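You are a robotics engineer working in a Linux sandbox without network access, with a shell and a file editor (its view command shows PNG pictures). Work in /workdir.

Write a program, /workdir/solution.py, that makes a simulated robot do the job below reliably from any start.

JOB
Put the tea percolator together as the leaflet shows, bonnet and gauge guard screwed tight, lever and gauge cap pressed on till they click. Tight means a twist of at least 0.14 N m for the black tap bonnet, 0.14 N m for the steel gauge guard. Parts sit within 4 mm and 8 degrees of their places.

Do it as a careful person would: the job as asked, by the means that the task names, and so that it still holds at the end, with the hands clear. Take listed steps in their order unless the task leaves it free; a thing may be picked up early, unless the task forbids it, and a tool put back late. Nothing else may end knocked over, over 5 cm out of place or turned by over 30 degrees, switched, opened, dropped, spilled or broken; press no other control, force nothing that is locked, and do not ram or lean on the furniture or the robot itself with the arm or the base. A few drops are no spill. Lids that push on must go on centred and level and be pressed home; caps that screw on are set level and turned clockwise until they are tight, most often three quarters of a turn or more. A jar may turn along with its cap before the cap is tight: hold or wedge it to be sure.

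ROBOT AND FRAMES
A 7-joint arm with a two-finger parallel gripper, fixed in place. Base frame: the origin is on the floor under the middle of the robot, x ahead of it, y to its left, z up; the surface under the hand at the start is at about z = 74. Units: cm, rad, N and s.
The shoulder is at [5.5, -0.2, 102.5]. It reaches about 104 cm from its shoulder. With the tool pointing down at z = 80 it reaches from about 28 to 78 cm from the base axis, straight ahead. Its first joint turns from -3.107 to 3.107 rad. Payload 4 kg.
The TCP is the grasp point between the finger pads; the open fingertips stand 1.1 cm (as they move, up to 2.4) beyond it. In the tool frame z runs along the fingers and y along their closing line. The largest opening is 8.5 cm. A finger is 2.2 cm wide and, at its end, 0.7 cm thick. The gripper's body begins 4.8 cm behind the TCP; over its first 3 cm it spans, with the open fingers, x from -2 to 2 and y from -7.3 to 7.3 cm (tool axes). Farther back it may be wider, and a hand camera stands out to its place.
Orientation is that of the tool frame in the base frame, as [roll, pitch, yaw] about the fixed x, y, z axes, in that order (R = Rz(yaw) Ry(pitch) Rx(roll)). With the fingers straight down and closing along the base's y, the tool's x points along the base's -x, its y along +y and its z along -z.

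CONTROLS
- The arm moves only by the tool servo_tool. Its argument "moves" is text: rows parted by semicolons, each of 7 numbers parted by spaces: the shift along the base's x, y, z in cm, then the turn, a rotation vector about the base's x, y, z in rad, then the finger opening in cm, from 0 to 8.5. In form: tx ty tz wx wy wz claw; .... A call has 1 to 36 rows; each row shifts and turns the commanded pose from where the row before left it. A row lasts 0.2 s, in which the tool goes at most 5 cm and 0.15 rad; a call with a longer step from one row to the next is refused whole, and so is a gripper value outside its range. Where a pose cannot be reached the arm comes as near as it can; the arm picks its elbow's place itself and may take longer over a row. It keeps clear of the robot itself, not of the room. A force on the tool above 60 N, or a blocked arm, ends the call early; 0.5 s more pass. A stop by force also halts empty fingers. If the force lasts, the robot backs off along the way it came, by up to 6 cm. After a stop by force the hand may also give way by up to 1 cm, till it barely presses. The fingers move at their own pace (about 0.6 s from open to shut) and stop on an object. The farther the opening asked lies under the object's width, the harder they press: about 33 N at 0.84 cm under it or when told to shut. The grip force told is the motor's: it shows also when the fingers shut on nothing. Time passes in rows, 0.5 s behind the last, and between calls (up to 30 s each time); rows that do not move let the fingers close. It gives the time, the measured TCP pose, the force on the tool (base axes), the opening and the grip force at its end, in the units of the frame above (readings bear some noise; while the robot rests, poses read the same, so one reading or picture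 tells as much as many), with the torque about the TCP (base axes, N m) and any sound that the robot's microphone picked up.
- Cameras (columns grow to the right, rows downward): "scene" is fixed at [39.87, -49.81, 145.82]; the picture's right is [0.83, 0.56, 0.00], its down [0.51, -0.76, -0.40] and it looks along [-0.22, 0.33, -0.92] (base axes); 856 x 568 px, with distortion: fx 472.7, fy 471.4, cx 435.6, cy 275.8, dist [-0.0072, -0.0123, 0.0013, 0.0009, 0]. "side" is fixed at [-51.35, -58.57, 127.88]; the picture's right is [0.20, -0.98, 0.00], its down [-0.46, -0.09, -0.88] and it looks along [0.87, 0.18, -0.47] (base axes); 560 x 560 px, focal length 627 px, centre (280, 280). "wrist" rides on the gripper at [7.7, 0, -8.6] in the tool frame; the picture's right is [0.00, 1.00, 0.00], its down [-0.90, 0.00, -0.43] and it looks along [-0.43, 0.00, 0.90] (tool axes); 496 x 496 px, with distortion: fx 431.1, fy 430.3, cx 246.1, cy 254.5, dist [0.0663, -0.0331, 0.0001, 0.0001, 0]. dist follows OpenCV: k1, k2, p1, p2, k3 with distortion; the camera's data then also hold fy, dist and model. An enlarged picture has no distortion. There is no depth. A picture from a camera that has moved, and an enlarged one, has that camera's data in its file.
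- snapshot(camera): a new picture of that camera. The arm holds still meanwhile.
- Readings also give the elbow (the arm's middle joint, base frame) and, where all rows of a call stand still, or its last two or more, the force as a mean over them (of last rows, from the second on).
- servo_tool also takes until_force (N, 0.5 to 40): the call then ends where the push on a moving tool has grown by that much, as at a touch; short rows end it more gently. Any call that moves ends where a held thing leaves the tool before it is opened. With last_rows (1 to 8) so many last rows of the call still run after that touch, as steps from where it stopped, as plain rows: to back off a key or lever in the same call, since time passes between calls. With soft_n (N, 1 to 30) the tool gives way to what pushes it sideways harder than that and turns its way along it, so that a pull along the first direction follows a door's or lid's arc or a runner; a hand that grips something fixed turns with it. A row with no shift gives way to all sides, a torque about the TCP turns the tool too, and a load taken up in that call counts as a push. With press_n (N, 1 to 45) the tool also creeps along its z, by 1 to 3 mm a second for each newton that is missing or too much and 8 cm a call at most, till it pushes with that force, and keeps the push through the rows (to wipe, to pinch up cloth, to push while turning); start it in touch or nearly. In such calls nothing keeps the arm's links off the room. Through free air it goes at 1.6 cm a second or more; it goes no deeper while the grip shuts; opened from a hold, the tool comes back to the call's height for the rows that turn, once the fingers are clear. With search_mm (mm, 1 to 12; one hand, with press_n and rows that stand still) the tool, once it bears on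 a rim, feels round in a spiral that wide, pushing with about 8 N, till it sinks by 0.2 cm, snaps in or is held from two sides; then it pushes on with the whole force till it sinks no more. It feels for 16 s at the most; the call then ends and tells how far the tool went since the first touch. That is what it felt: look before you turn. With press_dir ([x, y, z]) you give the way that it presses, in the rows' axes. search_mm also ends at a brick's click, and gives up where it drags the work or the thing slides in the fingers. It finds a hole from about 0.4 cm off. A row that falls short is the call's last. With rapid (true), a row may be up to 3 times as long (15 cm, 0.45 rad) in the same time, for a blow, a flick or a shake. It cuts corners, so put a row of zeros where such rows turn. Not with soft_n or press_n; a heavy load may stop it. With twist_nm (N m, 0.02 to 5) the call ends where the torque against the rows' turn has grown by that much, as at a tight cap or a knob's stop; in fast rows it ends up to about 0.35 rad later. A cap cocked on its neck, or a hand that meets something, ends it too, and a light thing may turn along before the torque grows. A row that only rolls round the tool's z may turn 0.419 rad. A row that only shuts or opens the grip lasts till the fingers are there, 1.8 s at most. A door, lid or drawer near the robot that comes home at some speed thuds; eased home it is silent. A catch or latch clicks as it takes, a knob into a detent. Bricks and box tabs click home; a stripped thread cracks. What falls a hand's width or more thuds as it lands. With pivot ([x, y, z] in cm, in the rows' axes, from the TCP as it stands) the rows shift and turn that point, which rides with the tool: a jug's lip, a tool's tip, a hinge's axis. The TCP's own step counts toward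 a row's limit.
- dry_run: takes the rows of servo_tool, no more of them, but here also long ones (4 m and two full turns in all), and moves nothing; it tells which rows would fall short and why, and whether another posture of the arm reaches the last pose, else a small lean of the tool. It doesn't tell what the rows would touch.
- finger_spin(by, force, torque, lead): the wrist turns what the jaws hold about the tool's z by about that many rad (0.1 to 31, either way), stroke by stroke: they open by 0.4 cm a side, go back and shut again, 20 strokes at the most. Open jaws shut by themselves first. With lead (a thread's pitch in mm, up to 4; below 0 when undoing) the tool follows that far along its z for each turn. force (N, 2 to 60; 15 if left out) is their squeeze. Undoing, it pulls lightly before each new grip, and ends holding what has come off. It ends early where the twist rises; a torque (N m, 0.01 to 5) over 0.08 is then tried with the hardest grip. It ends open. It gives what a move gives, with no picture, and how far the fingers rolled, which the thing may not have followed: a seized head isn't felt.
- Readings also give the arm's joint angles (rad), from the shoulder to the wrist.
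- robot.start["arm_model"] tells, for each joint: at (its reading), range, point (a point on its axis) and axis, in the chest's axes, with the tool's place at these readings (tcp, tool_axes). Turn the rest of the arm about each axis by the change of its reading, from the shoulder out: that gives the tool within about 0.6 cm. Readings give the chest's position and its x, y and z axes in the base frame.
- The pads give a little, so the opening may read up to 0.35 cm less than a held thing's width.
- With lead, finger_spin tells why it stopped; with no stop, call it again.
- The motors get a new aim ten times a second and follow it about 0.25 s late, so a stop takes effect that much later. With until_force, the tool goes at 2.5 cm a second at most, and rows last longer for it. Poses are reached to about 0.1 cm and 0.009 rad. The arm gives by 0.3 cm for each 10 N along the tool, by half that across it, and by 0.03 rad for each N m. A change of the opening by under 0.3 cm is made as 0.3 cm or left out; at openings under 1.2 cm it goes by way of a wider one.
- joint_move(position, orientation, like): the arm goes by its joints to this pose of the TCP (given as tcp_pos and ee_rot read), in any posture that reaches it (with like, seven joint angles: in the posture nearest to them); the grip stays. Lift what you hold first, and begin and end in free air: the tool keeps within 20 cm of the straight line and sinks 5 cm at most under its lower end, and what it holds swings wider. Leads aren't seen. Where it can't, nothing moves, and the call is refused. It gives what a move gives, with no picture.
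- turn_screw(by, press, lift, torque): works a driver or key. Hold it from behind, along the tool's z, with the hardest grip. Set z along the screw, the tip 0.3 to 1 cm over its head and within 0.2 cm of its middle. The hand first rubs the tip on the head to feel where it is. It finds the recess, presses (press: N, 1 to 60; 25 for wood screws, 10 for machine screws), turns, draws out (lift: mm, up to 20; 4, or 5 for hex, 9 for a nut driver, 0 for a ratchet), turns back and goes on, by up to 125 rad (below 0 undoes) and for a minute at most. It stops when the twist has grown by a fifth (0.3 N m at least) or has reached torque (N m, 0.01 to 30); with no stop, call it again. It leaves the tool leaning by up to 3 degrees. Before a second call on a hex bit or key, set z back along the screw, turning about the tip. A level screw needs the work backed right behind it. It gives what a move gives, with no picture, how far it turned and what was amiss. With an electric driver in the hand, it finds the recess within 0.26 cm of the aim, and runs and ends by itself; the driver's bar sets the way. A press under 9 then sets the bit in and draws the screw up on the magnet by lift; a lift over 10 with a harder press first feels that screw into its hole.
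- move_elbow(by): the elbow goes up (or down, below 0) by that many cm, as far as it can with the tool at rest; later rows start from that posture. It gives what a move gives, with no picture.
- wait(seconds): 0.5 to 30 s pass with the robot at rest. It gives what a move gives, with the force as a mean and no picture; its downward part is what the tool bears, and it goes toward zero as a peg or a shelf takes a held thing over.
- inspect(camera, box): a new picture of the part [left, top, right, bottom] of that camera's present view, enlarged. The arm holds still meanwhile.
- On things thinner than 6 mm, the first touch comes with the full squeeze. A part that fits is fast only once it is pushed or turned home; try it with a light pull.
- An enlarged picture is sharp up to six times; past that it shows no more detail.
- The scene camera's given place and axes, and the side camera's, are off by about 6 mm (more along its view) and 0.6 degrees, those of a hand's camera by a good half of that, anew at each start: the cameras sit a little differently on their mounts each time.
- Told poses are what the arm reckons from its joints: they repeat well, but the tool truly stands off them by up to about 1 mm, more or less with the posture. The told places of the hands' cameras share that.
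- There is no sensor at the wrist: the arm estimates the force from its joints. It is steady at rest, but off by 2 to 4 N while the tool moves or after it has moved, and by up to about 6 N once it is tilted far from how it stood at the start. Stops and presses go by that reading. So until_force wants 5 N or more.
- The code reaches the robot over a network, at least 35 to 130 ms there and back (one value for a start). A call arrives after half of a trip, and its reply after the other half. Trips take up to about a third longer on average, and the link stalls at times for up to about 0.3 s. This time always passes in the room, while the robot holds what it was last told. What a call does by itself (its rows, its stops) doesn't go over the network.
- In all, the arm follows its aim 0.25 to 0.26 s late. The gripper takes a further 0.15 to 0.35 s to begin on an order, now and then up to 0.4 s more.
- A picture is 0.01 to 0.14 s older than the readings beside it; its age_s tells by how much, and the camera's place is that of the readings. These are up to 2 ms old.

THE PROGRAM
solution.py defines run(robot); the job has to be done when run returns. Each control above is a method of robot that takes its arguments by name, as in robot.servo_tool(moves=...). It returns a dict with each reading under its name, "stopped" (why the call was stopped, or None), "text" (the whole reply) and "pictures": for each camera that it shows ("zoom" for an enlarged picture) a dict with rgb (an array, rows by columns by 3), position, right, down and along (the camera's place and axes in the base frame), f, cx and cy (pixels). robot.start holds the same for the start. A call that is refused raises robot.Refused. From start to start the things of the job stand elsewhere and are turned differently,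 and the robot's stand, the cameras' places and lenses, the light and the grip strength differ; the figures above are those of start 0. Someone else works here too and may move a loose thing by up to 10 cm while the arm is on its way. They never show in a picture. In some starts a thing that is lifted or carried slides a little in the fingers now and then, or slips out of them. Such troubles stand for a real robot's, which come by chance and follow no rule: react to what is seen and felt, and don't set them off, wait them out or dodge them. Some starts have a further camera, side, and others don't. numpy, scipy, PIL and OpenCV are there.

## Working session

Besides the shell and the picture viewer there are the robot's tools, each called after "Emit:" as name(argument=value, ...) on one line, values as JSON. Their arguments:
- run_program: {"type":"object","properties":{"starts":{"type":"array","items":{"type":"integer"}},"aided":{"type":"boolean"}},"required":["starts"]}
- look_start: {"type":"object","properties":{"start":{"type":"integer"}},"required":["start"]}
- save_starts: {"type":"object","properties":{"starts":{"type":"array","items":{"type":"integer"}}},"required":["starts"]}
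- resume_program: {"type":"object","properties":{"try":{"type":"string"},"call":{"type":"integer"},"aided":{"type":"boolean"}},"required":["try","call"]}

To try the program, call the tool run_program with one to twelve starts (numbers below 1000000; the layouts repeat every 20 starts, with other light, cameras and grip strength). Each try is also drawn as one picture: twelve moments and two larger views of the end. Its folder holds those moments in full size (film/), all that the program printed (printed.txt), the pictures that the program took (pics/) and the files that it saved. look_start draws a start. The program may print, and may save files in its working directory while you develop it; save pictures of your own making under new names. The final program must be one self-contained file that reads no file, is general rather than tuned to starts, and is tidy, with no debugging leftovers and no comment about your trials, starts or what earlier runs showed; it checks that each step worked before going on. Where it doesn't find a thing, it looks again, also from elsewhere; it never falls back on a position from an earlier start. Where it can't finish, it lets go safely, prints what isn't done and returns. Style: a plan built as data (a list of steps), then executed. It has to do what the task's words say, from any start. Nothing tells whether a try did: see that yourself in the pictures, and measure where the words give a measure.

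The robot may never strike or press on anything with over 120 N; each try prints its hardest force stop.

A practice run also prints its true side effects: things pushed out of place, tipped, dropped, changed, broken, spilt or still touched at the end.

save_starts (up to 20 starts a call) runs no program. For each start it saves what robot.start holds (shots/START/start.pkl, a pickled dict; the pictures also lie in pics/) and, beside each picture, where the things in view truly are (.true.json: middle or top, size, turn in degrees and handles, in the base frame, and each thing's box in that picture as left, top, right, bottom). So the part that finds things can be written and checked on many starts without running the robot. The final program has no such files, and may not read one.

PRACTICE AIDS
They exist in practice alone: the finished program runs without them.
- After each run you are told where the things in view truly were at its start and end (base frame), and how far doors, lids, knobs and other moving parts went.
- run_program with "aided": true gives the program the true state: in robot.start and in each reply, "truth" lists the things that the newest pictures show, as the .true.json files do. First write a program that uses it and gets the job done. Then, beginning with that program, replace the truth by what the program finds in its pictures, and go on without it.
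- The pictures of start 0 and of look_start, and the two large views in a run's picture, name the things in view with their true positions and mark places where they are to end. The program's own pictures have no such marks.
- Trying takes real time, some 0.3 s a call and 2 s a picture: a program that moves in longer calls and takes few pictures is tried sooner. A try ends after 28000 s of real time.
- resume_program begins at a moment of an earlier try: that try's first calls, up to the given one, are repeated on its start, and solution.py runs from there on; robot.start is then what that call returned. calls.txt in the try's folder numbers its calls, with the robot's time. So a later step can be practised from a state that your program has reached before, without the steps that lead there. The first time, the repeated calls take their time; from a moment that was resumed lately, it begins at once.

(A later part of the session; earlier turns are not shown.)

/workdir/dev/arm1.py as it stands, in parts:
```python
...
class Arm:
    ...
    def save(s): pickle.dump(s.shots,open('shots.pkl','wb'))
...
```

Emit:
run_program(starts=[400,401,402,403,404,405,406,407,408,409])

```text
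start 400: the program ran to its end; ended at 867 s after 509 calls; force stops 0; side effects: none; picture: runs/065_start400/film.png
truly, at the start (base frame, cm): tea percolator middle [30.8, -31.7, 85.2], turned -135.0 degrees; white valve cup middle [28.7, -55.0, 75.9], turned -134.0 degrees; brass plunger middle [9.9, -38.5, 77.2], turned -134.0 degrees; orange gauge seal middle [14.4, -69.5, 75.2], turned -134.0 degrees; clear gauge tube middle [5.7, -42.8, 78.7], turned -134.0 degrees; steel riser stem middle [-1.6, -51.0, 80.8], turned -134.0 degrees; steel tea basket middle [66.9, -15.4, 76.4], turned -135.0 degrees; steel basket cover middle [57.0, -25.3, 75.7], turned -135.0 degrees; percolator lid middle [49.6, -8.0, 76.8], turned -135.0 degrees; grey drip pan middle [18.0, -51.0, 75.4], turned -134.0 degrees; black tap bonnet middle [23.1, -60.1, 75.8], turned -134.0 degrees; red tap lever middle [18.8, -64.9, 77.5], turned -134.0 degrees; steel gauge guard middle [7.0, -53.0, 78.9], turned -134.0 degrees; blue gauge cap middle [2.4, -57.9, 75.9], turned -134.0 degrees; teal parts tray middle [54.5, -12.9, 74.7], turned -135.0 degrees
truly, at the end (base frame, cm): tea percolator middle [30.8, -31.7, 85.2], turned -135.0 degrees; white valve cup middle [23.1, -24.0, 85.7], turned -136.0 degrees; brass plunger middle [23.1, -24.0, 87.8], turned -118.0 degrees; orange gauge seal middle [27.4, -28.3, 86.0], turned -113.0 degrees; clear gauge tube middle [27.5, -28.4, 91.1], turned -104.0 degrees; steel riser stem middle [35.6, -36.5, 88.4], turned -105.0 degrees; steel tea basket middle [35.5, -36.5, 91.5], turned -164.0 degrees; steel basket cover middle [35.6, -36.5, 94.2], turned -150.0 degrees; percolator lid middle [35.6, -36.6, 98.1],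 turned -168.0 degrees; grey drip pan middle [23.0, -24.1, 75.8], turned -135.0 degrees; black tap bonnet middle [23.1, -24.0, 86.6], turned -139.0 degrees; red tap lever middle [23.1, -24.0, 91.1], turned -134.0 degrees; steel gauge guard middle [27.4, -28.3, 89.3], turned -102.0 degrees; blue gauge cap middle [27.4, -28.3, 94.5], turned -104.0 degrees
lid: it has slipped out; trying again

start 401: the program ran to its end; ended at 1074 s after 536 calls; force stops 0; side effects: none; picture: runs/065_start401/film.png
truly, at the start (base frame, cm): tea percolator middle [39.5, 9.0, 85.2], turned -90.0 degrees; white valve cup middle [54.5, -9.0, 75.9], turned -90.0 degrees; brass plunger middle [29.5, -10.0, 77.2], turned -90.0 degrees; orange gauge seal middle [54.2, -29.3, 75.2], turned -90.0 degrees; clear gauge tube middle [29.5, -16.0, 78.7], turned -90.0 degrees; steel riser stem middle [29.8, -27.0, 80.8], turned -90.0 degrees; steel tea basket middle [52.5, 44.0, 76.4], turned -90.0 degrees; steel basket cover middle [52.5, 30.0, 75.7], turned -90.0 degrees; percolator lid middle [35.0, 37.0, 76.8], turned -90.0 degrees; grey drip pan middle [44.0, -13.5, 75.4], turned -90.0 degrees; black tap bonnet middle [54.0, -16.5, 75.8], turned -90.0 degrees; red tap lever middle [54.2, -23.0, 77.5], turned -90.0 degrees; steel gauge guard middle [37.5, -22.5, 78.9], turned -90.0 degrees; blue gauge cap middle [37.5, -29.2, 75.9], turned -90.0 degrees; teal parts tray middle [42.0, -19.0, 75.1], turned -90.0 degrees; striped towel middle [58.4, -48.1, 75.5], its own corners [[71.4, -44.6, 74.1], [46.3, -37.9, 74.1], [46.6, -58.6, 74.1], [71.8, -57.3, 74.4]], 34% lying open
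truly, at the end (base frame, cm): tea percolator middle [39.4, 9.0, 85.2], turned -90.0 degrees; white valve cup middle [28.5, 9.0, 85.7], turned -39.0 degrees; brass plunger middle [28.5, 9.0, 87.8], turned -45.0 degrees; orange gauge seal middle [34.6, 9.0, 86.0], turned -45.0 degrees; clear gauge tube middle [34.4, 9.0, 91.1], turned -45.0 degrees; steel riser stem middle [46.2, 9.0, 88.4], turned -30.0 degrees; steel tea basket middle [46.1, 9.0, 91.5], turned -127.0 degrees; steel basket cover middle [46.1, 9.0, 94.2], turned -105.0 degrees; percolator lid middle [46.3, 9.0, 98.1], turned -117.0 degrees; grey drip pan middle [28.4, 9.0, 75.8], turned -90.0 degrees; black tap bonnet middle [28.4, 9.0, 86.6], turned -75.0 degrees; red tap lever middle [28.4, 9.0, 91.1], turned -89.0 degrees; steel gauge guard middle [34.5, 9.0, 89.3], turned -43.0 degrees; blue gauge cap middle [34.5, 9.0, 94.5], turned -30.0 degrees
valve cup: it is not where it was; trying again

start 402: the program ran to its end; ended at 1101 s after 529 calls; force stops 0; side effects: none; picture: runs/065_start402/film.png
truly, at the start (base frame, cm): tea percolator middle [38.6, -40.4, 85.2], turned -132.0 degrees; white valve cup middle [35.7, -62.6, 75.9], turned -135.0 degrees; brass plunger middle [17.3, -45.6, 77.2], turned -135.0 degrees; orange gauge seal middle [21.2, -76.7, 75.2], turned -135.0 degrees; clear gauge tube middle [13.1, -49.8, 78.7], turned -135.0 degrees; steel riser stem middle [5.5, -57.8, 80.8], turned -135.0 degrees; steel tea basket middle [75.6, -20.9, 76.4], turned 51.0 degrees; steel basket cover middle [65.1, -32.1, 75.7], turned 25.0 degrees; percolator lid middle [56.7, -14.2, 76.8], turned -134.0 degrees; grey drip pan middle [25.1, -58.3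, 75.4], turned -135.0 degrees; black tap bonnet middle [30.1, -67.5, 75.8], turned -135.0 degrees; red tap lever middle [25.6, -72.3, 77.5], turned -135.0 degrees; steel gauge guard middle [14.2, -60.1, 78.9], turned -135.0 degrees; blue gauge cap middle [9.4, -64.8, 75.9], turned -135.0 degrees; teal parts tray middle [19.8, -60.8, 75.1], turned -135.0 degrees
truly, at the end (base frame, cm): tea percolator middle [38.6, -40.3, 85.2], turned -133.0 degrees; white valve cup middle [30.6, -32.9, 85.7], turned -135.0 degrees; brass plunger middle [30.6, -32.9, 87.8], turned -121.0 degrees; orange gauge seal middle [35.1, -37.0, 86.0], turned -120.0 degrees; clear gauge tube middle [35.0, -37.1, 91.1], turned -120.0 degrees; steel riser stem middle [43.6, -45.0, 88.4], turned -105.0 degrees; steel tea basket middle [43.7, -45.0, 91.5], turned 21.0 degrees; steel basket cover middle [43.8, -45.0, 94.2], turned 10.0 degrees; percolator lid middle [43.6, -45.0, 98.1], turned -165.0 degrees; grey drip pan middle [30.5, -32.9, 75.8], turned -132.0 degrees; black tap bonnet middle [30.5, -32.9, 86.6], turned 165.0 degrees; red tap lever middle [30.5, -32.9, 91.1], turned -132.0 degrees; steel gauge guard middle [35.0, -37.0, 89.3], turned -119.0 degrees; blue gauge cap middle [35.0, -37.0, 94.5], turned -120.0 degrees
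drip pan: it is not between the fingers; trying again

start 403: the program ran to its end; ended at 786 s after 487 calls; force stops 0; side effects: none; picture: runs/065_start403/film.png
truly, at the start (base frame, cm): tea percolator middle [30.7, -39.2, 85.2], turned -135.0 degrees; white valve cup middle [28.7, -62.6, 75.9], turned -135.0 degrees; brass plunger middle [10.3, -45.6, 77.2], turned -135.0 degrees; orange gauge seal middle [14.1, -76.7, 75.2], turned -135.0 degrees; clear gauge tube middle [6.0, -49.8, 78.7], turned -135.0 degrees; steel riser stem middle [-1.5, -57.8, 80.8], turned -135.0 degrees; steel tea basket middle [67.5, -23.5, 76.4], turned -124.0 degrees; steel basket cover middle [54.0, -36.2, 75.7], turned 25.0 degrees; percolator lid middle [47.4, -16.2, 76.8], turned -135.0 degrees; grey drip pan middle [18.1, -58.3, 75.4], turned -135.0 degrees; black tap bonnet middle [23.0, -67.5, 75.8], turned -135.0 degrees; red tap lever middle [18.6, -72.3, 77.5], turned -135.0 degrees; steel gauge guard middle [7.1, -60.1, 78.9], turned -135.0 degrees; blue gauge cap middle [2.4, -64.8, 75.9], turned -135.0 degrees; teal parts tray middle [52.3, -21.2, 74.7], turned -135.0 degrees
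truly, at the end (base frame, cm): tea percolator middle [30.7, -39.2, 85.2], turned -135.0 degrees; white valve cup middle [23.0, -31.5, 85.7], turned -132.0 degrees; brass plunger middle [23.0, -31.5, 87.8], turned -121.0 degrees; orange gauge seal middle [27.3, -35.8, 86.0], turned -119.0 degrees; clear gauge tube middle [27.2, -35.7, 91.1], turned -105.0 degrees; steel riser stem middle [35.5, -44.0, 88.4], turned -105.0 degrees; steel tea basket middle [35.5, -43.9, 91.5], turned -139.0 degrees; steel basket cover middle [35.5, -44.0, 94.2], turned 25.0 degrees; percolator lid middle [35.5, -44.0, 98.1], turned -150.0 degrees; grey drip pan middle [23.1, -31.5, 75.8], turned -135.0 degrees; black tap bonnet middle [23.0, -31.5, 86.6], turned -120.0 degrees; red tap lever middle [23.0, -31.5, 91.1], turned -134.0 degrees; steel gauge guard middle [27.3, -35.8, 89.3], turned -105.0 degrees; blue gauge cap middle [27.3, -35.8, 94.5], turned -105.0 degrees

start 404: the program ran to its end; ended at 1129 s after 601 calls; force stops 0; side effects: none; picture: runs/065_start404/film.png
truly, at the start (base frame, cm): tea percolator middle [34.4, -42.7, 85.2], turned -133.0 degrees; white valve cup middle [32.2, -66.1, 75.9], turned -135.0 degrees; brass plunger middle [13.8, -49.1, 77.2], turned -135.0 degrees; orange gauge seal middle [17.6, -80.2, 75.2], turned -135.0 degrees; clear gauge tube middle [9.6, -53.4, 78.7], turned -135.0 degrees; steel riser stem middle [2.0, -61.4, 80.8], turned -135.0 degrees; steel tea basket middle [70.7, -22.4, 76.4], turned 85.0 degrees; steel basket cover middle [61.9, -35.5, 75.7], turned -129.0 degrees; percolator lid middle [52.7, -19.0, 76.8], turned -129.0 degrees; grey drip pan middle [21.6, -61.9, 75.4], turned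 -135.0 degrees; black tap bonnet middle [26.5, -71.1, 75.8], turned -135.0 degrees; red tap lever middle [22.1, -75.8, 77.5], turned -135.0 degrees; steel gauge guard middle [10.6, -63.6, 78.9], turned -135.0 degrees; blue gauge cap middle [5.9, -68.4, 75.9], turned -135.0 degrees; teal parts tray middle [16.3, -64.3, 75.1], turned -135.0 degrees
truly, at the end (base frame, cm): tea percolator middle [34.4, -42.6, 85.2], turned -134.0 degrees; white valve cup middle [26.4, -35.1, 85.7], turned -134.0 degrees; brass plunger middle [26.5, -35.1, 87.8], turned -126.0 degrees; orange gauge seal middle [30.9, -39.3, 86.0], turned -103.0 degrees; clear gauge tube middle [30.8, -39.2, 91.1], turned -120.0 degrees; steel riser stem middle [39.2, -47.3, 88.4], turned -105.0 degrees; steel tea basket middle [39.2, -47.4, 91.5], turned 69.0 degrees; steel basket cover middle [39.3, -47.4, 94.2], turned -145.0 degrees; percolator lid middle [39.3, -47.4, 98.1], turned -144.0 degrees; grey drip pan middle [26.5, -35.0, 75.8], turned -134.0 degrees; black tap bonnet middle [26.4, -35.1, 86.6], turned -135.0 degrees; red tap lever middle [26.4, -35.1, 91.1], turned -133.0 degrees; steel gauge guard middle [30.9, -39.3, 89.3], turned -119.0 degrees; blue gauge cap middle [30.9, -39.3, 94.5], turned -105.0 degrees
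lever: its seat is not felt; trying again
seal: it is not in the fingers; trying again
seal: it is not in the fingers; trying again

start 405: the program ran to its end; ended at 937 s after 530 calls; force stops 0; side effects: none; picture: runs/065_start405/film.png
truly, at the start (base frame, cm): tea percolator middle [39.5, -1.0, 85.2], turned -90.0 degrees; white valve cup middle [54.9, -18.9, 75.9], turned -90.0 degrees; brass plunger middle [29.9, -19.8, 77.2], turned -90.0 degrees; orange gauge seal middle [54.5, -39.2, 75.2], turned -90.0 degrees; clear gauge tube middle [29.9, -25.8, 78.7], turned -90.0 degrees; steel riser stem middle [30.2, -36.8, 80.8], turned -90.0 degrees; steel tea basket middle [53.0, 33.9, 76.4], turned -90.0 degrees; steel basket cover middle [53.8, 21.4, 75.7], turned -143.0 degrees; percolator lid middle [35.5, 26.9, 76.8], turned -90.0 degrees; grey drip pan middle [44.4, -23.3, 75.4], turned -90.0 degrees; black tap bonnet middle [54.4, -26.4, 75.8], turned -90.0 degrees; red tap lever middle [54.6, -32.9, 77.5], turned -90.0 degrees; steel gauge guard middle [37.9, -32.3, 78.9], turned -90.0 degrees; blue gauge cap middle [37.8, -39.0, 75.9], turned -90.0 degrees; teal parts tray middle [42.4, -28.8, 75.1], turned -90.0 degrees
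truly, at the end (base frame, cm): tea percolator middle [39.4, -1.0, 85.2], turned -90.0 degrees; brass plunger middle [28.4, -0.9, 87.8], turned -61.0 degrees; clear gauge tube middle [34.5, -1.0, 91.1], turned -90.0 degrees; steel riser stem middle [46.2, -0.9, 88.4], turned -45.0 degrees; steel tea basket middle [46.2, -0.8, 91.5], turned -114.0 degrees; steel basket cover middle [46.2, -0.9, 94.2], turned -176.0 degrees; percolator lid middle [46.2, -1.1, 98.1], turned -134.0 degrees; grey drip pan middle [28.4, -0.8, 75.8], turned -90.0 degrees; black tap bonnet middle [28.4, -0.9, 86.6], turned -75.0 degrees; red tap lever middle [28.4, -0.9, 91.1], turned -89.0 degrees; steel gauge guard middle [34.5, -0.9, 89.3], turned -44.0 degrees; blue gauge cap middle [34.5, -0.9, 94.5], turned -45.0 degrees
cover: it is not between the fingers; trying again

start 406: the program ran to its end; ended at 823 s after 489 calls; force stops 0; side effects: none; picture: runs/065_start406/film.png
truly, at the start (base frame, cm): tea percolator middle [39.5, -1.0, 85.2], turned -90.0 degrees; white valve cup middle [54.5, -19.0, 75.9], turned -90.0 degrees; brass plunger middle [29.5, -20.0, 77.2], turned -90.0 degrees; orange gauge seal middle [54.2, -39.3, 75.2], turned -90.0 degrees; clear gauge tube middle [29.5, -26.0, 78.7], turned -90.0 degrees; steel riser stem middle [29.8, -37.0, 80.8], turned -90.0 degrees; steel tea basket middle [52.8, 33.4, 76.4], turned -90.0 degrees; steel basket cover middle [54.1, 21.1, 75.7], turned -150.0 degrees; percolator lid middle [35.3, 26.2, 76.8], turned -90.0 degrees; grey drip pan middle [44.0, -23.5, 75.4], turned -90.0 degrees; black tap bonnet middle [54.0, -26.5, 75.8], turned -90.0 degrees; red tap lever middle [54.2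, -33.0, 77.5], turned -90.0 degrees; steel gauge guard middle [37.5, -32.5, 78.9], turned -90.0 degrees; blue gauge cap middle [37.5, -39.2, 75.9], turned -90.0 degrees; teal parts tray middle [42.0, -29.0, 75.1], turned -90.0 degrees
truly, at the end (base frame, cm): tea percolator middle [39.4, -1.0, 85.2], turned -90.0 degrees; white valve cup middle [28.4, -1.1, 85.7], turned -75.0 degrees; brass plunger middle [28.5, -1.1, 87.8], turned -60.0 degrees; orange gauge seal middle [34.6, -1.0, 86.0], turned -98.0 degrees; clear gauge tube middle [34.4, -1.1, 91.1], turned -45.0 degrees; steel riser stem middle [46.2, -1.0, 88.4], turned -25.0 degrees; steel tea basket middle [46.2, -1.0, 91.5], turned -114.0 degrees; percolator lid middle [46.4, -1.1, 98.1], turned -120.0 degrees; grey drip pan middle [28.4, -1.0, 75.8], turned -89.0 degrees; black tap bonnet middle [28.5, -1.1, 86.6], turned -90.0 degrees; red tap lever middle [28.5, -1.1, 91.1], turned -90.0 degrees; steel gauge guard middle [34.6, -1.1, 89.3], turned -44.0 degrees; blue gauge cap middle [34.6, -1.1, 94.5], turned -45.0 degrees

start 407: the program ran to its end; ended at 1022 s after 537 calls; force stops 0; side effects: none; picture: runs/065_start407/film.png
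truly, at the start (base frame, cm): tea percolator middle [29.0, -37.6, 85.2], turned -138.0 degrees; white valve cup middle [25.1, -59.0, 75.9], turned -135.0 degrees; brass plunger middle [6.7, -42.1, 77.2], turned -135.0 degrees; orange gauge seal middle [10.6, -73.2, 75.2], turned -135.0 degrees; clear gauge tube middle [2.5, -46.3, 78.7], turned -135.0 degrees; steel riser stem middle [-5.1, -54.3, 80.8], turned -135.0 degrees; steel tea basket middle [62.2, -19.1, 76.4], turned -134.0 degrees; steel basket cover middle [52.4, -29.1, 75.7], turned -134.0 degrees; percolator lid middle [44.8, -11.9, 76.8], turned -134.0 degrees; grey drip pan middle [14.5, -54.8, 75.4], turned -135.0 degrees; black tap bonnet middle [19.5, -64.0, 75.8], turned -135.0 degrees; red tap lever middle [15.0, -68.7, 77.5], turned -135.0 degrees; steel gauge guard middle [3.6, -56.6, 78.9], turned -135.0 degrees; blue gauge cap middle [-1.2, -61.3, 75.9], turned -135.0 degrees; teal parts tray middle [9.2, -57.3, 75.1], turned -135.0 degrees
truly, at the end (base frame, cm): tea percolator middle [29.1, -37.5, 85.2], turned -139.0 degrees; white valve cup middle [21.9, -29.2, 85.7], turned -121.0 degrees; brass plunger middle [21.9, -29.2, 87.8], turned -105.0 degrees; orange gauge seal middle [25.9, -33.9, 86.0], turned -120.0 degrees; clear gauge tube middle [25.8, -33.9, 91.1], turned -104.0 degrees; steel riser stem middle [33.6, -42.6, 88.4], turned -105.0 degrees; steel tea basket middle [33.5, -42.5, 91.5], turned -165.0 degrees; steel basket cover middle [33.6, -42.5, 94.2], turned -165.0 degrees; percolator lid middle [33.6, -42.8, 98.1], turned -180.0 degrees; grey drip pan middle [22.0, -29.2, 75.8], turned -139.0 degrees; black tap bonnet middle [21.9, -29.2, 86.6], turned -121.0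 degrees; red tap lever middle [21.9, -29.2, 91.1], turned -137.0 degrees; steel gauge guard middle [25.9, -33.8, 89.3], turned -104.0 degrees; blue gauge cap middle [25.9, -33.8, 94.5], turned -105.0 degrees
seal: it is not between the fingers; trying again

start 408: the program ran to its end; ended at 994 s after 545 calls; force stops 0; side effects: none; picture: runs/065_start408/film.png
truly, at the start (base frame, cm): tea percolator middle [27.2, -35.7, 85.2], turned -135.0 degrees; white valve cup middle [25.6, -58.6, 75.9], turned -135.0 degrees; brass plunger middle [7.1, -41.8, 77.2], turned -135.0 degrees; orange gauge seal middle [11.1, -72.9, 75.2], turned -135.0 degrees; clear gauge tube middle [2.9, -46.0, 78.7], turned -135.0 degrees; steel riser stem middle [-4.6, -54.0, 80.8], turned -135.0 degrees; steel tea basket middle [60.1, -18.2, 76.4], turned 157.0 degrees; steel basket cover middle [51.3, -30.1, 75.7], turned -135.0 degrees; percolator lid middle [43.8, -12.7, 76.8], turned -135.0 degrees; grey drip pan middle [15.0, -54.5, 75.4], turned -135.0 degrees; black tap bonnet middle [20.0, -63.6, 75.8], turned -135.0 degrees; red tap lever middle [15.5, -68.4, 77.5], turned -135.0 degrees; steel gauge guard middle [4.0, -56.3, 78.9], turned -135.0 degrees; blue gauge cap middle [-0.7, -61.0, 75.9], turned -135.0 degrees; teal parts tray middle [9.7, -57.0, 75.1], turned -135.0 degrees
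truly, at the end (base frame, cm): tea percolator middle [27.2, -35.6, 85.2], turned -135.0 degrees; white valve cup middle [19.5, -27.8, 85.7], turned -135.0 degrees; brass plunger middle [19.5, -27.7, 87.8], turned -120.0 degrees; orange gauge seal middle [23.8, -32.2, 86.0], turned -135.0 degrees; clear gauge tube middle [23.8, -32.1, 91.1], turned -105.0 degrees; steel riser stem middle [31.9, -40.4, 88.4], turned -105.0 degrees; steel tea basket middle [31.9, -40.4, 91.5], turned 127.0 degrees; steel basket cover middle [31.9, -40.4, 94.2], turned -151.0 degrees; percolator lid middle [31.9, -40.5, 98.1], turned -165.0 degrees; grey drip pan middle [19.5, -27.8, 75.8], turned -135.0 degrees; black tap bonnet middle [19.5, -27.8, 86.6], turned -120.0 degrees; red tap lever middle [19.5, -27.8, 91.1], turned -135.0 degrees; steel gauge guard middle [23.8, -32.2, 89.3], turned -105.0 degrees; blue gauge cap middle [23.8, -32.2, 94.5], turned -104.0 degrees
cap: it is not where it was; trying again

start 409: the program ran to its end; ended at 799 s after 476 calls; force stops 0; side effects: none; picture: runs/065_start409/film.png
truly, at the start (base frame, cm): tea percolator middle [30.7, -32.1, 85.2], turned -135.0 degrees; white valve cup middle [28.8, -55.2, 75.9], turned -132.0 degrees; brass plunger middle [9.4, -39.3, 77.2], turned -132.0 degrees; orange gauge seal middle [15.1, -70.2, 75.2], turned -132.0 degrees; clear gauge tube middle [5.4, -43.8, 78.7], turned -132.0 degrees; steel riser stem middle [-1.7, -52.3, 80.8], turned -132.0 degrees; steel tea basket middle [68.1, -13.0, 76.4], turned -84.0 degrees; steel basket cover middle [57.1, -25.4, 75.7], turned -135.0 degrees; percolator lid middle [49.8, -8.0, 76.8], turned -135.0 degrees; grey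 drip pan middle [17.9, -51.6, 75.4], turned -132.0 degrees; black tap bonnet middle [23.4, -60.5, 75.8], turned -132.0 degrees; red tap lever middle [19.3, -65.5, 77.5], turned -132.0 degrees; steel gauge guard middle [7.1, -54.0, 78.9], turned -132.0 degrees; blue gauge cap middle [2.7, -59.0, 75.9], turned -132.0 degrees; teal parts tray middle [12.8, -54.4, 75.1], turned -132.0 degrees
truly, at the end (base frame, cm): tea percolator middle [30.7, -32.1, 85.2], turned -135.0 degrees; white valve cup middle [23.0, -24.2, 85.7], turned -134.0 degrees; brass plunger middle [23.1, -24.3, 87.8], turned -114.0 degrees; orange gauge seal middle [27.3, -28.7, 86.0], turned -116.0 degrees; clear gauge tube middle [27.2, -28.6, 91.1], turned -102.0 degrees; steel riser stem middle [35.5, -37.0, 88.4], turned -102.0 degrees; steel tea basket middle [35.6, -37.0, 91.5], turned -114.0 degrees; steel basket cover middle [35.6, -37.1, 94.2], turned -150.0 degrees; percolator lid middle [35.6, -36.9, 98.1], turned -166.0 degrees; grey drip pan middle [23.1, -24.3, 75.8], turned -135.0 degrees; black tap bonnet middle [23.0, -24.3, 86.6], turned -131.0 degrees; red tap lever middle [23.0, -24.3, 91.1], turned -135.0 degrees; steel gauge guard middle [27.3, -28.6, 89.3], turned -101.0 degrees; blue gauge cap middle [27.3, -28.6, 94.5], turned -103.0 degrees
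```

View /workdir/runs/065_start400/film.png

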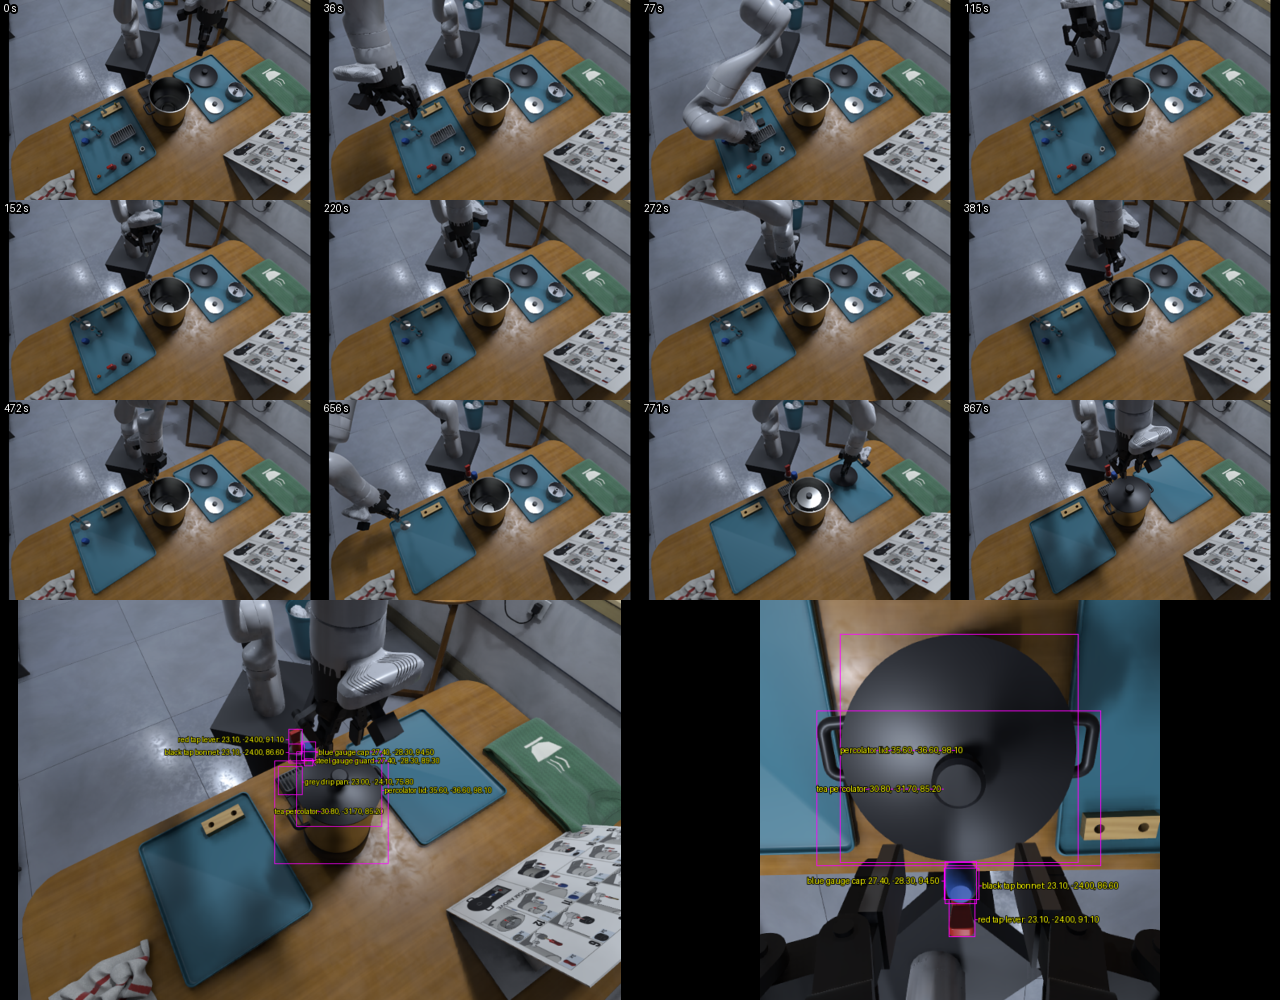

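View /workdir/runs/065_start404/film.png

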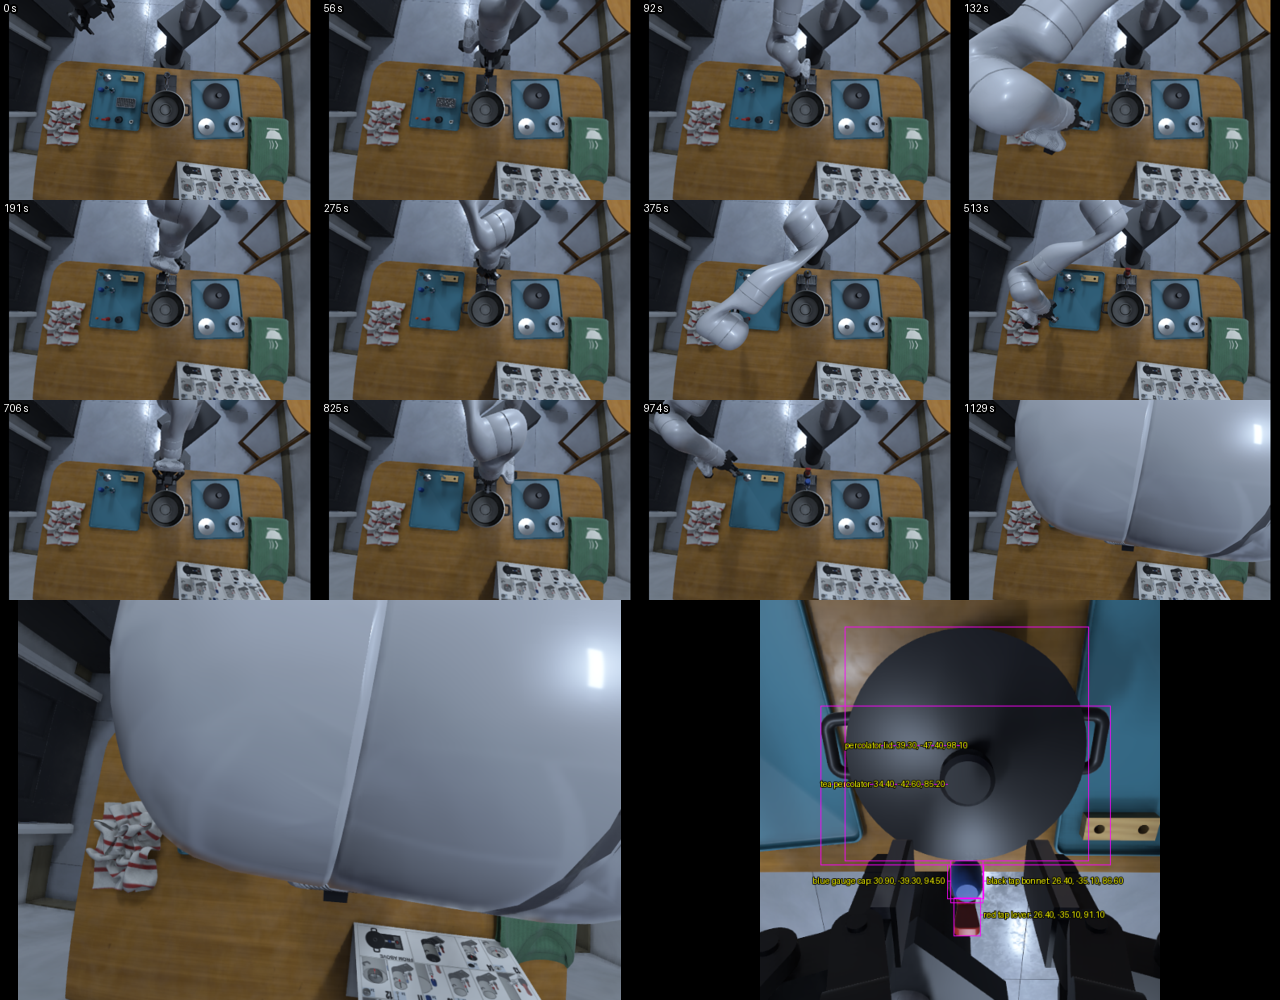

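```bash
cd /workdir; ls runs/065_start400 runs/065_start404 | head -30; head -c 1500 runs/065_start404/calls.txt; echo; for s in 400 401 402 403 404 405 406 407 408 409; do echo == $s; cat runs/065_start$s/printed.txt; done
```

```text
runs/065_start400:
calls.txt
film
film.png
pics
printed.txt
solution.py

runs/065_start404:
calls.txt
film
film.png
pics
printed.txt
solution.py
1 2.2 s servo_tool
2 2.2 s inspect
3 2.2 s inspect
4 4.4 s servo_tool
5 4.5 s inspect
6 4.5 s inspect
7 6.1 s snapshot
8 10.5 s servo_tool
9 10.6 s snapshot
10 13.9 s servo_tool
11 14.9 s servo_tool
12 14.9 s inspect
13 15.9 s servo_tool
14 20.9 s servo_tool
15 21.8 s servo_tool
16 21.9 s inspect
17 22.9 s servo_tool
18 26.6 s servo_tool
19 26.6 s inspect
20 26.8 s inspect
21 26.9 s inspect
22 27.0 s inspect
23 29.0 s servo_tool
24 29.0 s inspect
25 29.2 s inspect
26 29.3 s inspect
27 29.4 s inspect
28 34.6 s servo_tool
29 34.7 s inspect
30 34.8 s inspect
31 34.9 s inspect
32 35.0 s inspect
33 37.0 s servo_tool
34 37.1 s inspect
35 37.2 s inspect
36 37.3 s inspect
37 37.4 s inspect
38 55.5 s servo_tool
39 56.5 s servo_tool
40 56.5 s inspect
41 57.5 s servo_tool
42 62.5 s servo_tool
43 63.5 s servo_tool
44 63.5 s inspect
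45 65.2 s servo_tool
46 67.6 s servo_tool
47 67.7 s snapshot
48 69.5 s servo_tool
49 69.6 s inspect
50 72.8 s servo_tool
51 73.8 s servo_tool
52 74.8 s servo_tool
53 74.8 s inspect
54 76.8 s servo_tool
55 78.5 s servo_tool
56 80.7 s servo_tool
57 82.1 s servo_tool
58 83.9 s servo_tool
59 83.9 s inspect
60 87.2 s servo_tool
61 91.6 s servo_tool
62 93.2 s servo_tool
63 94.9 s servo_tool
64 95.7 s servo_tool
65 97.4 s servo_tool
66 100.0 s servo_tool
67 101.5 s servo_tool
68 102.9 s servo_tool
69 102.9 s inspect
70 103.0 s inspect
71 104.5 s servo_tool
72 108.3 s servo_tool
73 108.3 s inspect
74 108.4 s inspect
75 108.5 s inspect
76 108.7 s inspect
77 110.7 s ser
== 400
lid: it has slipped out; trying again
== 401
valve cup: it is not where it was; trying again
== 402
drip pan: it is not between the fingers; trying again
== 403
== 404
lever: its seat is not felt; trying again
seal: it is not in the fingers; trying again
seal: it is not in the fingers; trying again
== 405
cover: it is not between the fingers; trying again
== 406
== 407
seal: it is not between the fingers; trying again
== 408
cap: it is not where it was; trying again
== 409
```

View /workdir/runs/065_start402/film.png

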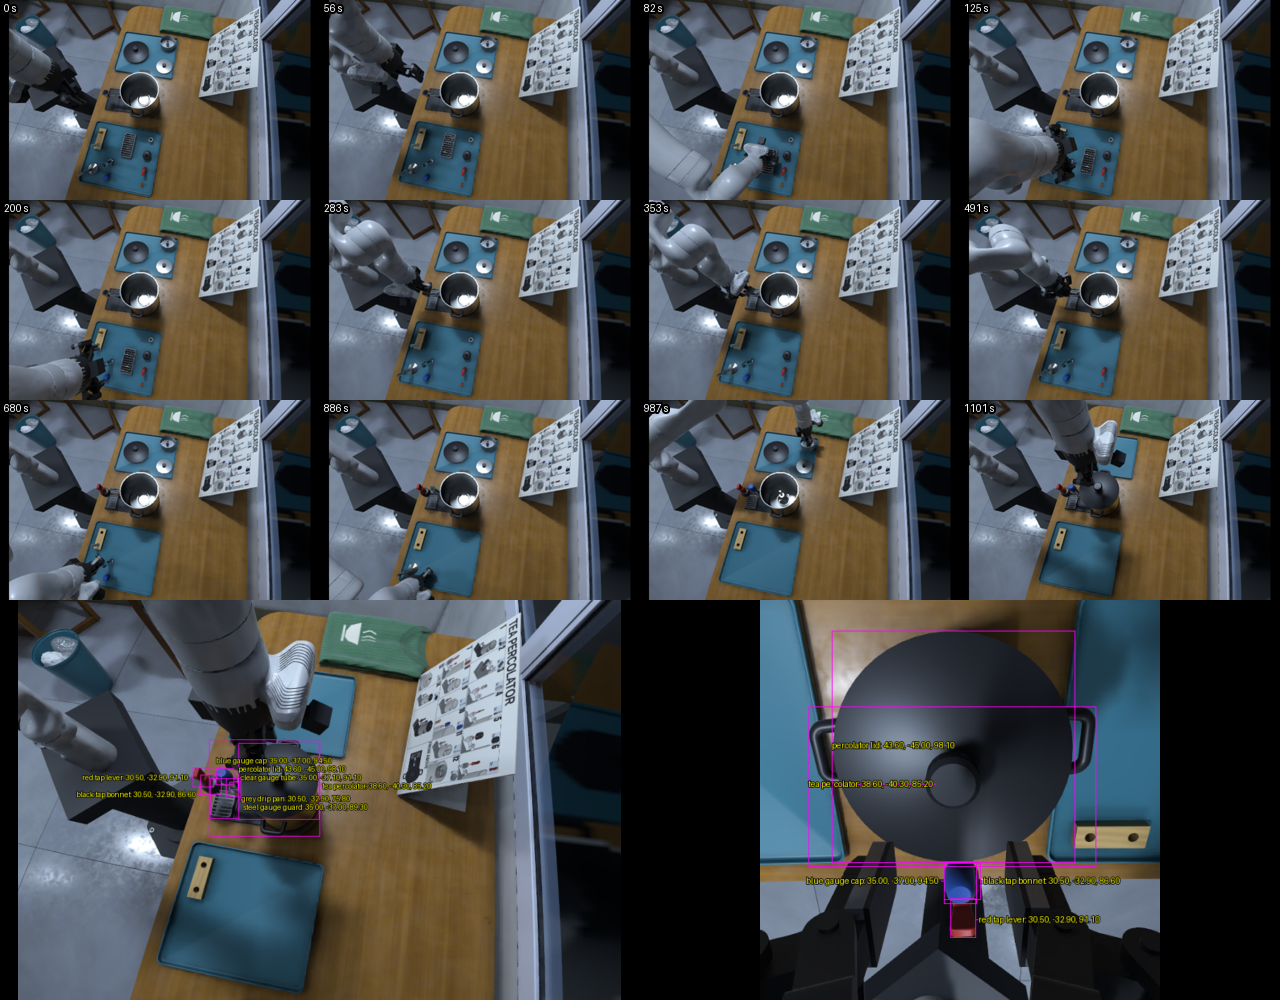

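View /workdir/runs/065_start405/film.png

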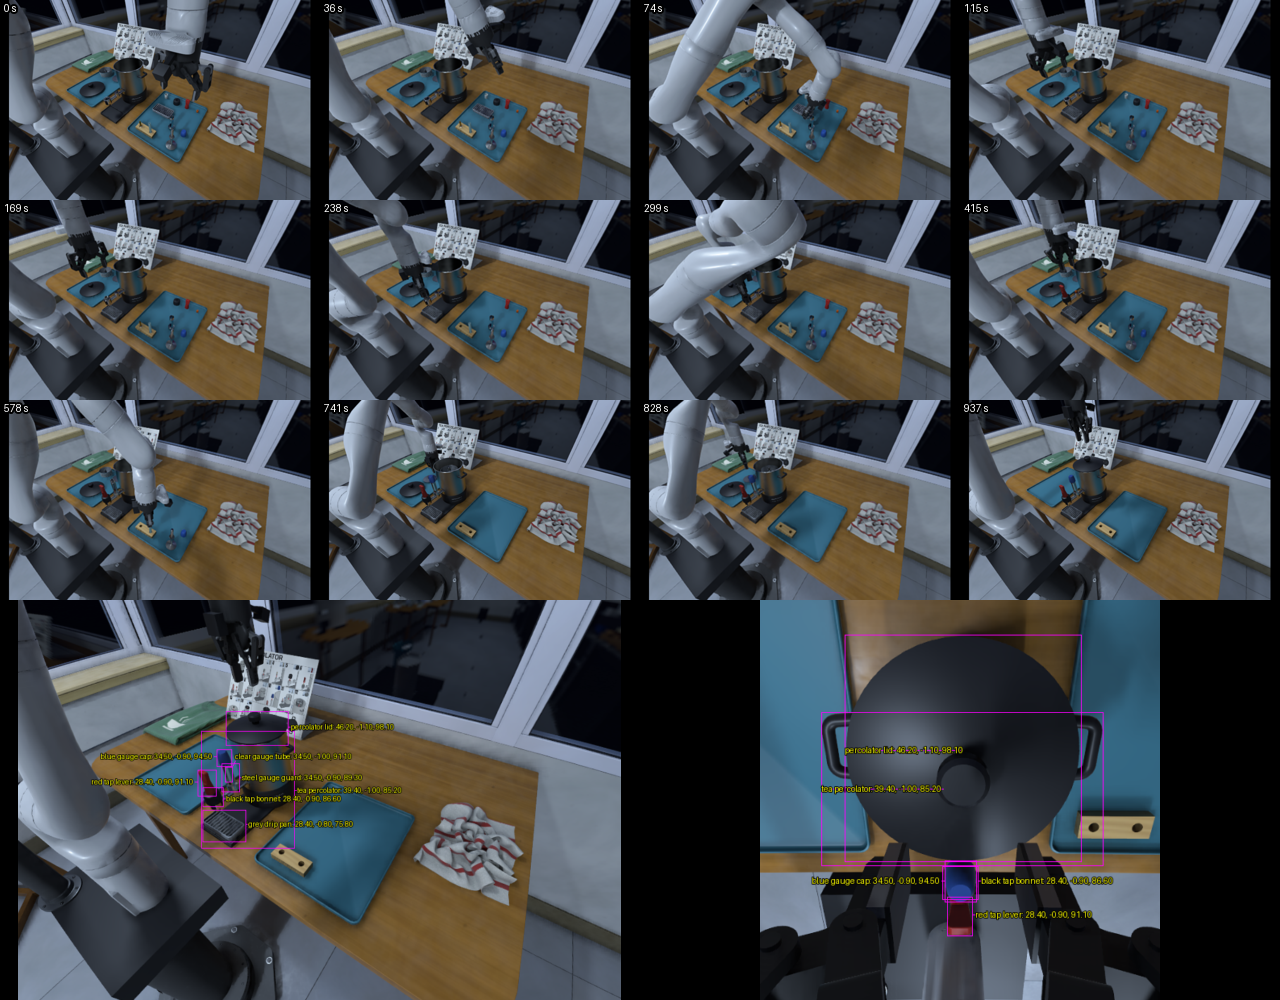

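```bash
cd /workdir; ls runs/065_start405/pics | grep png | wc -l; ls runs/065_start405/pics | grep png | head -400 | tr '\n' ' ' | head -c 4000
```

```text
157
000_scene.png 000_side.png 000_wrist.png 002_zoom.png 003_zoom.png 005_zoom.png 006_zoom.png 007_scene.png 010_wrist.png 013_zoom.png 019_zoom.png 023_zoom.png 024_zoom.png 025_zoom.png 026_zoom.png 028_zoom.png 029_zoom.png 030_zoom.png 031_zoom.png 034_zoom.png 035_zoom.png 036_zoom.png 037_zoom.png 039_zoom.png 040_zoom.png 041_zoom.png 042_zoom.png 046_zoom.png 051_zoom.png 055_wrist.png 057_zoom.png 061_zoom.png 068_zoom.png 082_zoom.png 083_zoom.png 087_zoom.png 088_zoom.png 089_zoom.png 090_zoom.png 092_zoom.png 093_zoom.png 094_zoom.png 095_zoom.png 099_zoom.png 104_zoom.png 108_wrist.png 110_zoom.png 114_zoom.png 120_wrist.png 122_zoom.png 128_zoom.png 132_zoom.png 137_zoom.png 140_wrist.png 143_zoom.png 146_zoom.png 152_wrist.png 154_zoom.png 162_zoom.png 166_zoom.png 171_zoom.png 174_wrist.png 176_zoom.png 179_zoom.png 184_wrist.png 186_zoom.png 222_zoom.png 227_zoom.png 231_zoom.png 234_wrist.png 236_zoom.png 242_zoom.png 247_wrist.png 249_zoom.png 258_zoom.png 262_zoom.png 267_zoom.png 270_wrist.png 272_zoom.png 275_zoom.png 281_wrist.png 283_zoom.png 293_zoom.png 297_zoom.png 301_zoom.png 304_wrist.png 306_zoom.png 311_zoom.png 316_wrist.png 318_zoom.png 369_zoom.png 371_zoom.png 373_zoom.png 375_wrist.png 377_zoom.png 380_zoom.png 386_wrist.png 388_zoom.png 394_zoom.png 397_zoom.png 399_zoom.png 402_wrist.png 404_zoom.png 408_zoom.png 413_wrist.png 415_zoom.png 423_zoom.png 427_zoom.png 429_zoom.png 431_wrist.png 433_zoom.png 436_zoom.png 441_wrist.png 443_zoom.png 450_zoom.png 453_zoom.png 455_zoom.png 457_wrist.png 459_zoom.png 461_zoom.png 467_zoom.png 473_zoom.png 476_zoom.png 478_zoom.png 480_wrist.png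 482_zoom.png 486_zoom.png 490_scene.png 493_wrist.png 496_zoom.png 500_zoom.png 505_zoom.png 509_zoom.png 510_zoom.png 511_zoom.png 512_zoom.png 515_zoom.png 516_zoom.png 517_zoom.png 518_zoom.png 521_zoom.png 526_zoom.png 530_zoom.png 533_zoom.png 536_zoom.png 538_wrist.png 540_zoom.png 544_zoom.png 551_zoom.png 556_zoom.png 559_zoom.png 561_zoom.png 563_wrist.png 565_zoom.png 567_zoom.png 573_zoom.png 580_zoom.png 
```

```bash
cd /workdir; python - <<'E'
from PIL import Image, ImageDraw
import glob
d='runs/065_start405/pics/'
ids=['120_wrist','122_zoom','128_zoom','152_wrist','154_zoom','162_zoom','281_wrist','283_zoom','293_zoom','316_wrist','318_zoom','369_zoom']
W=320
M=Image.new('RGB',(W*4,W*3))
for k,i in enumerate(ids):
    im=Image.open(d+i+'.png').convert('RGB'); im.thumbnail((W,W))
    ImageDraw.Draw(im).text((3,3),i,fill=(255,255,0))
    M.paste(im,((k%4)*W,(k//4)*W))
M.save('dev/m405.png')
E
```

```text
(no output)
```

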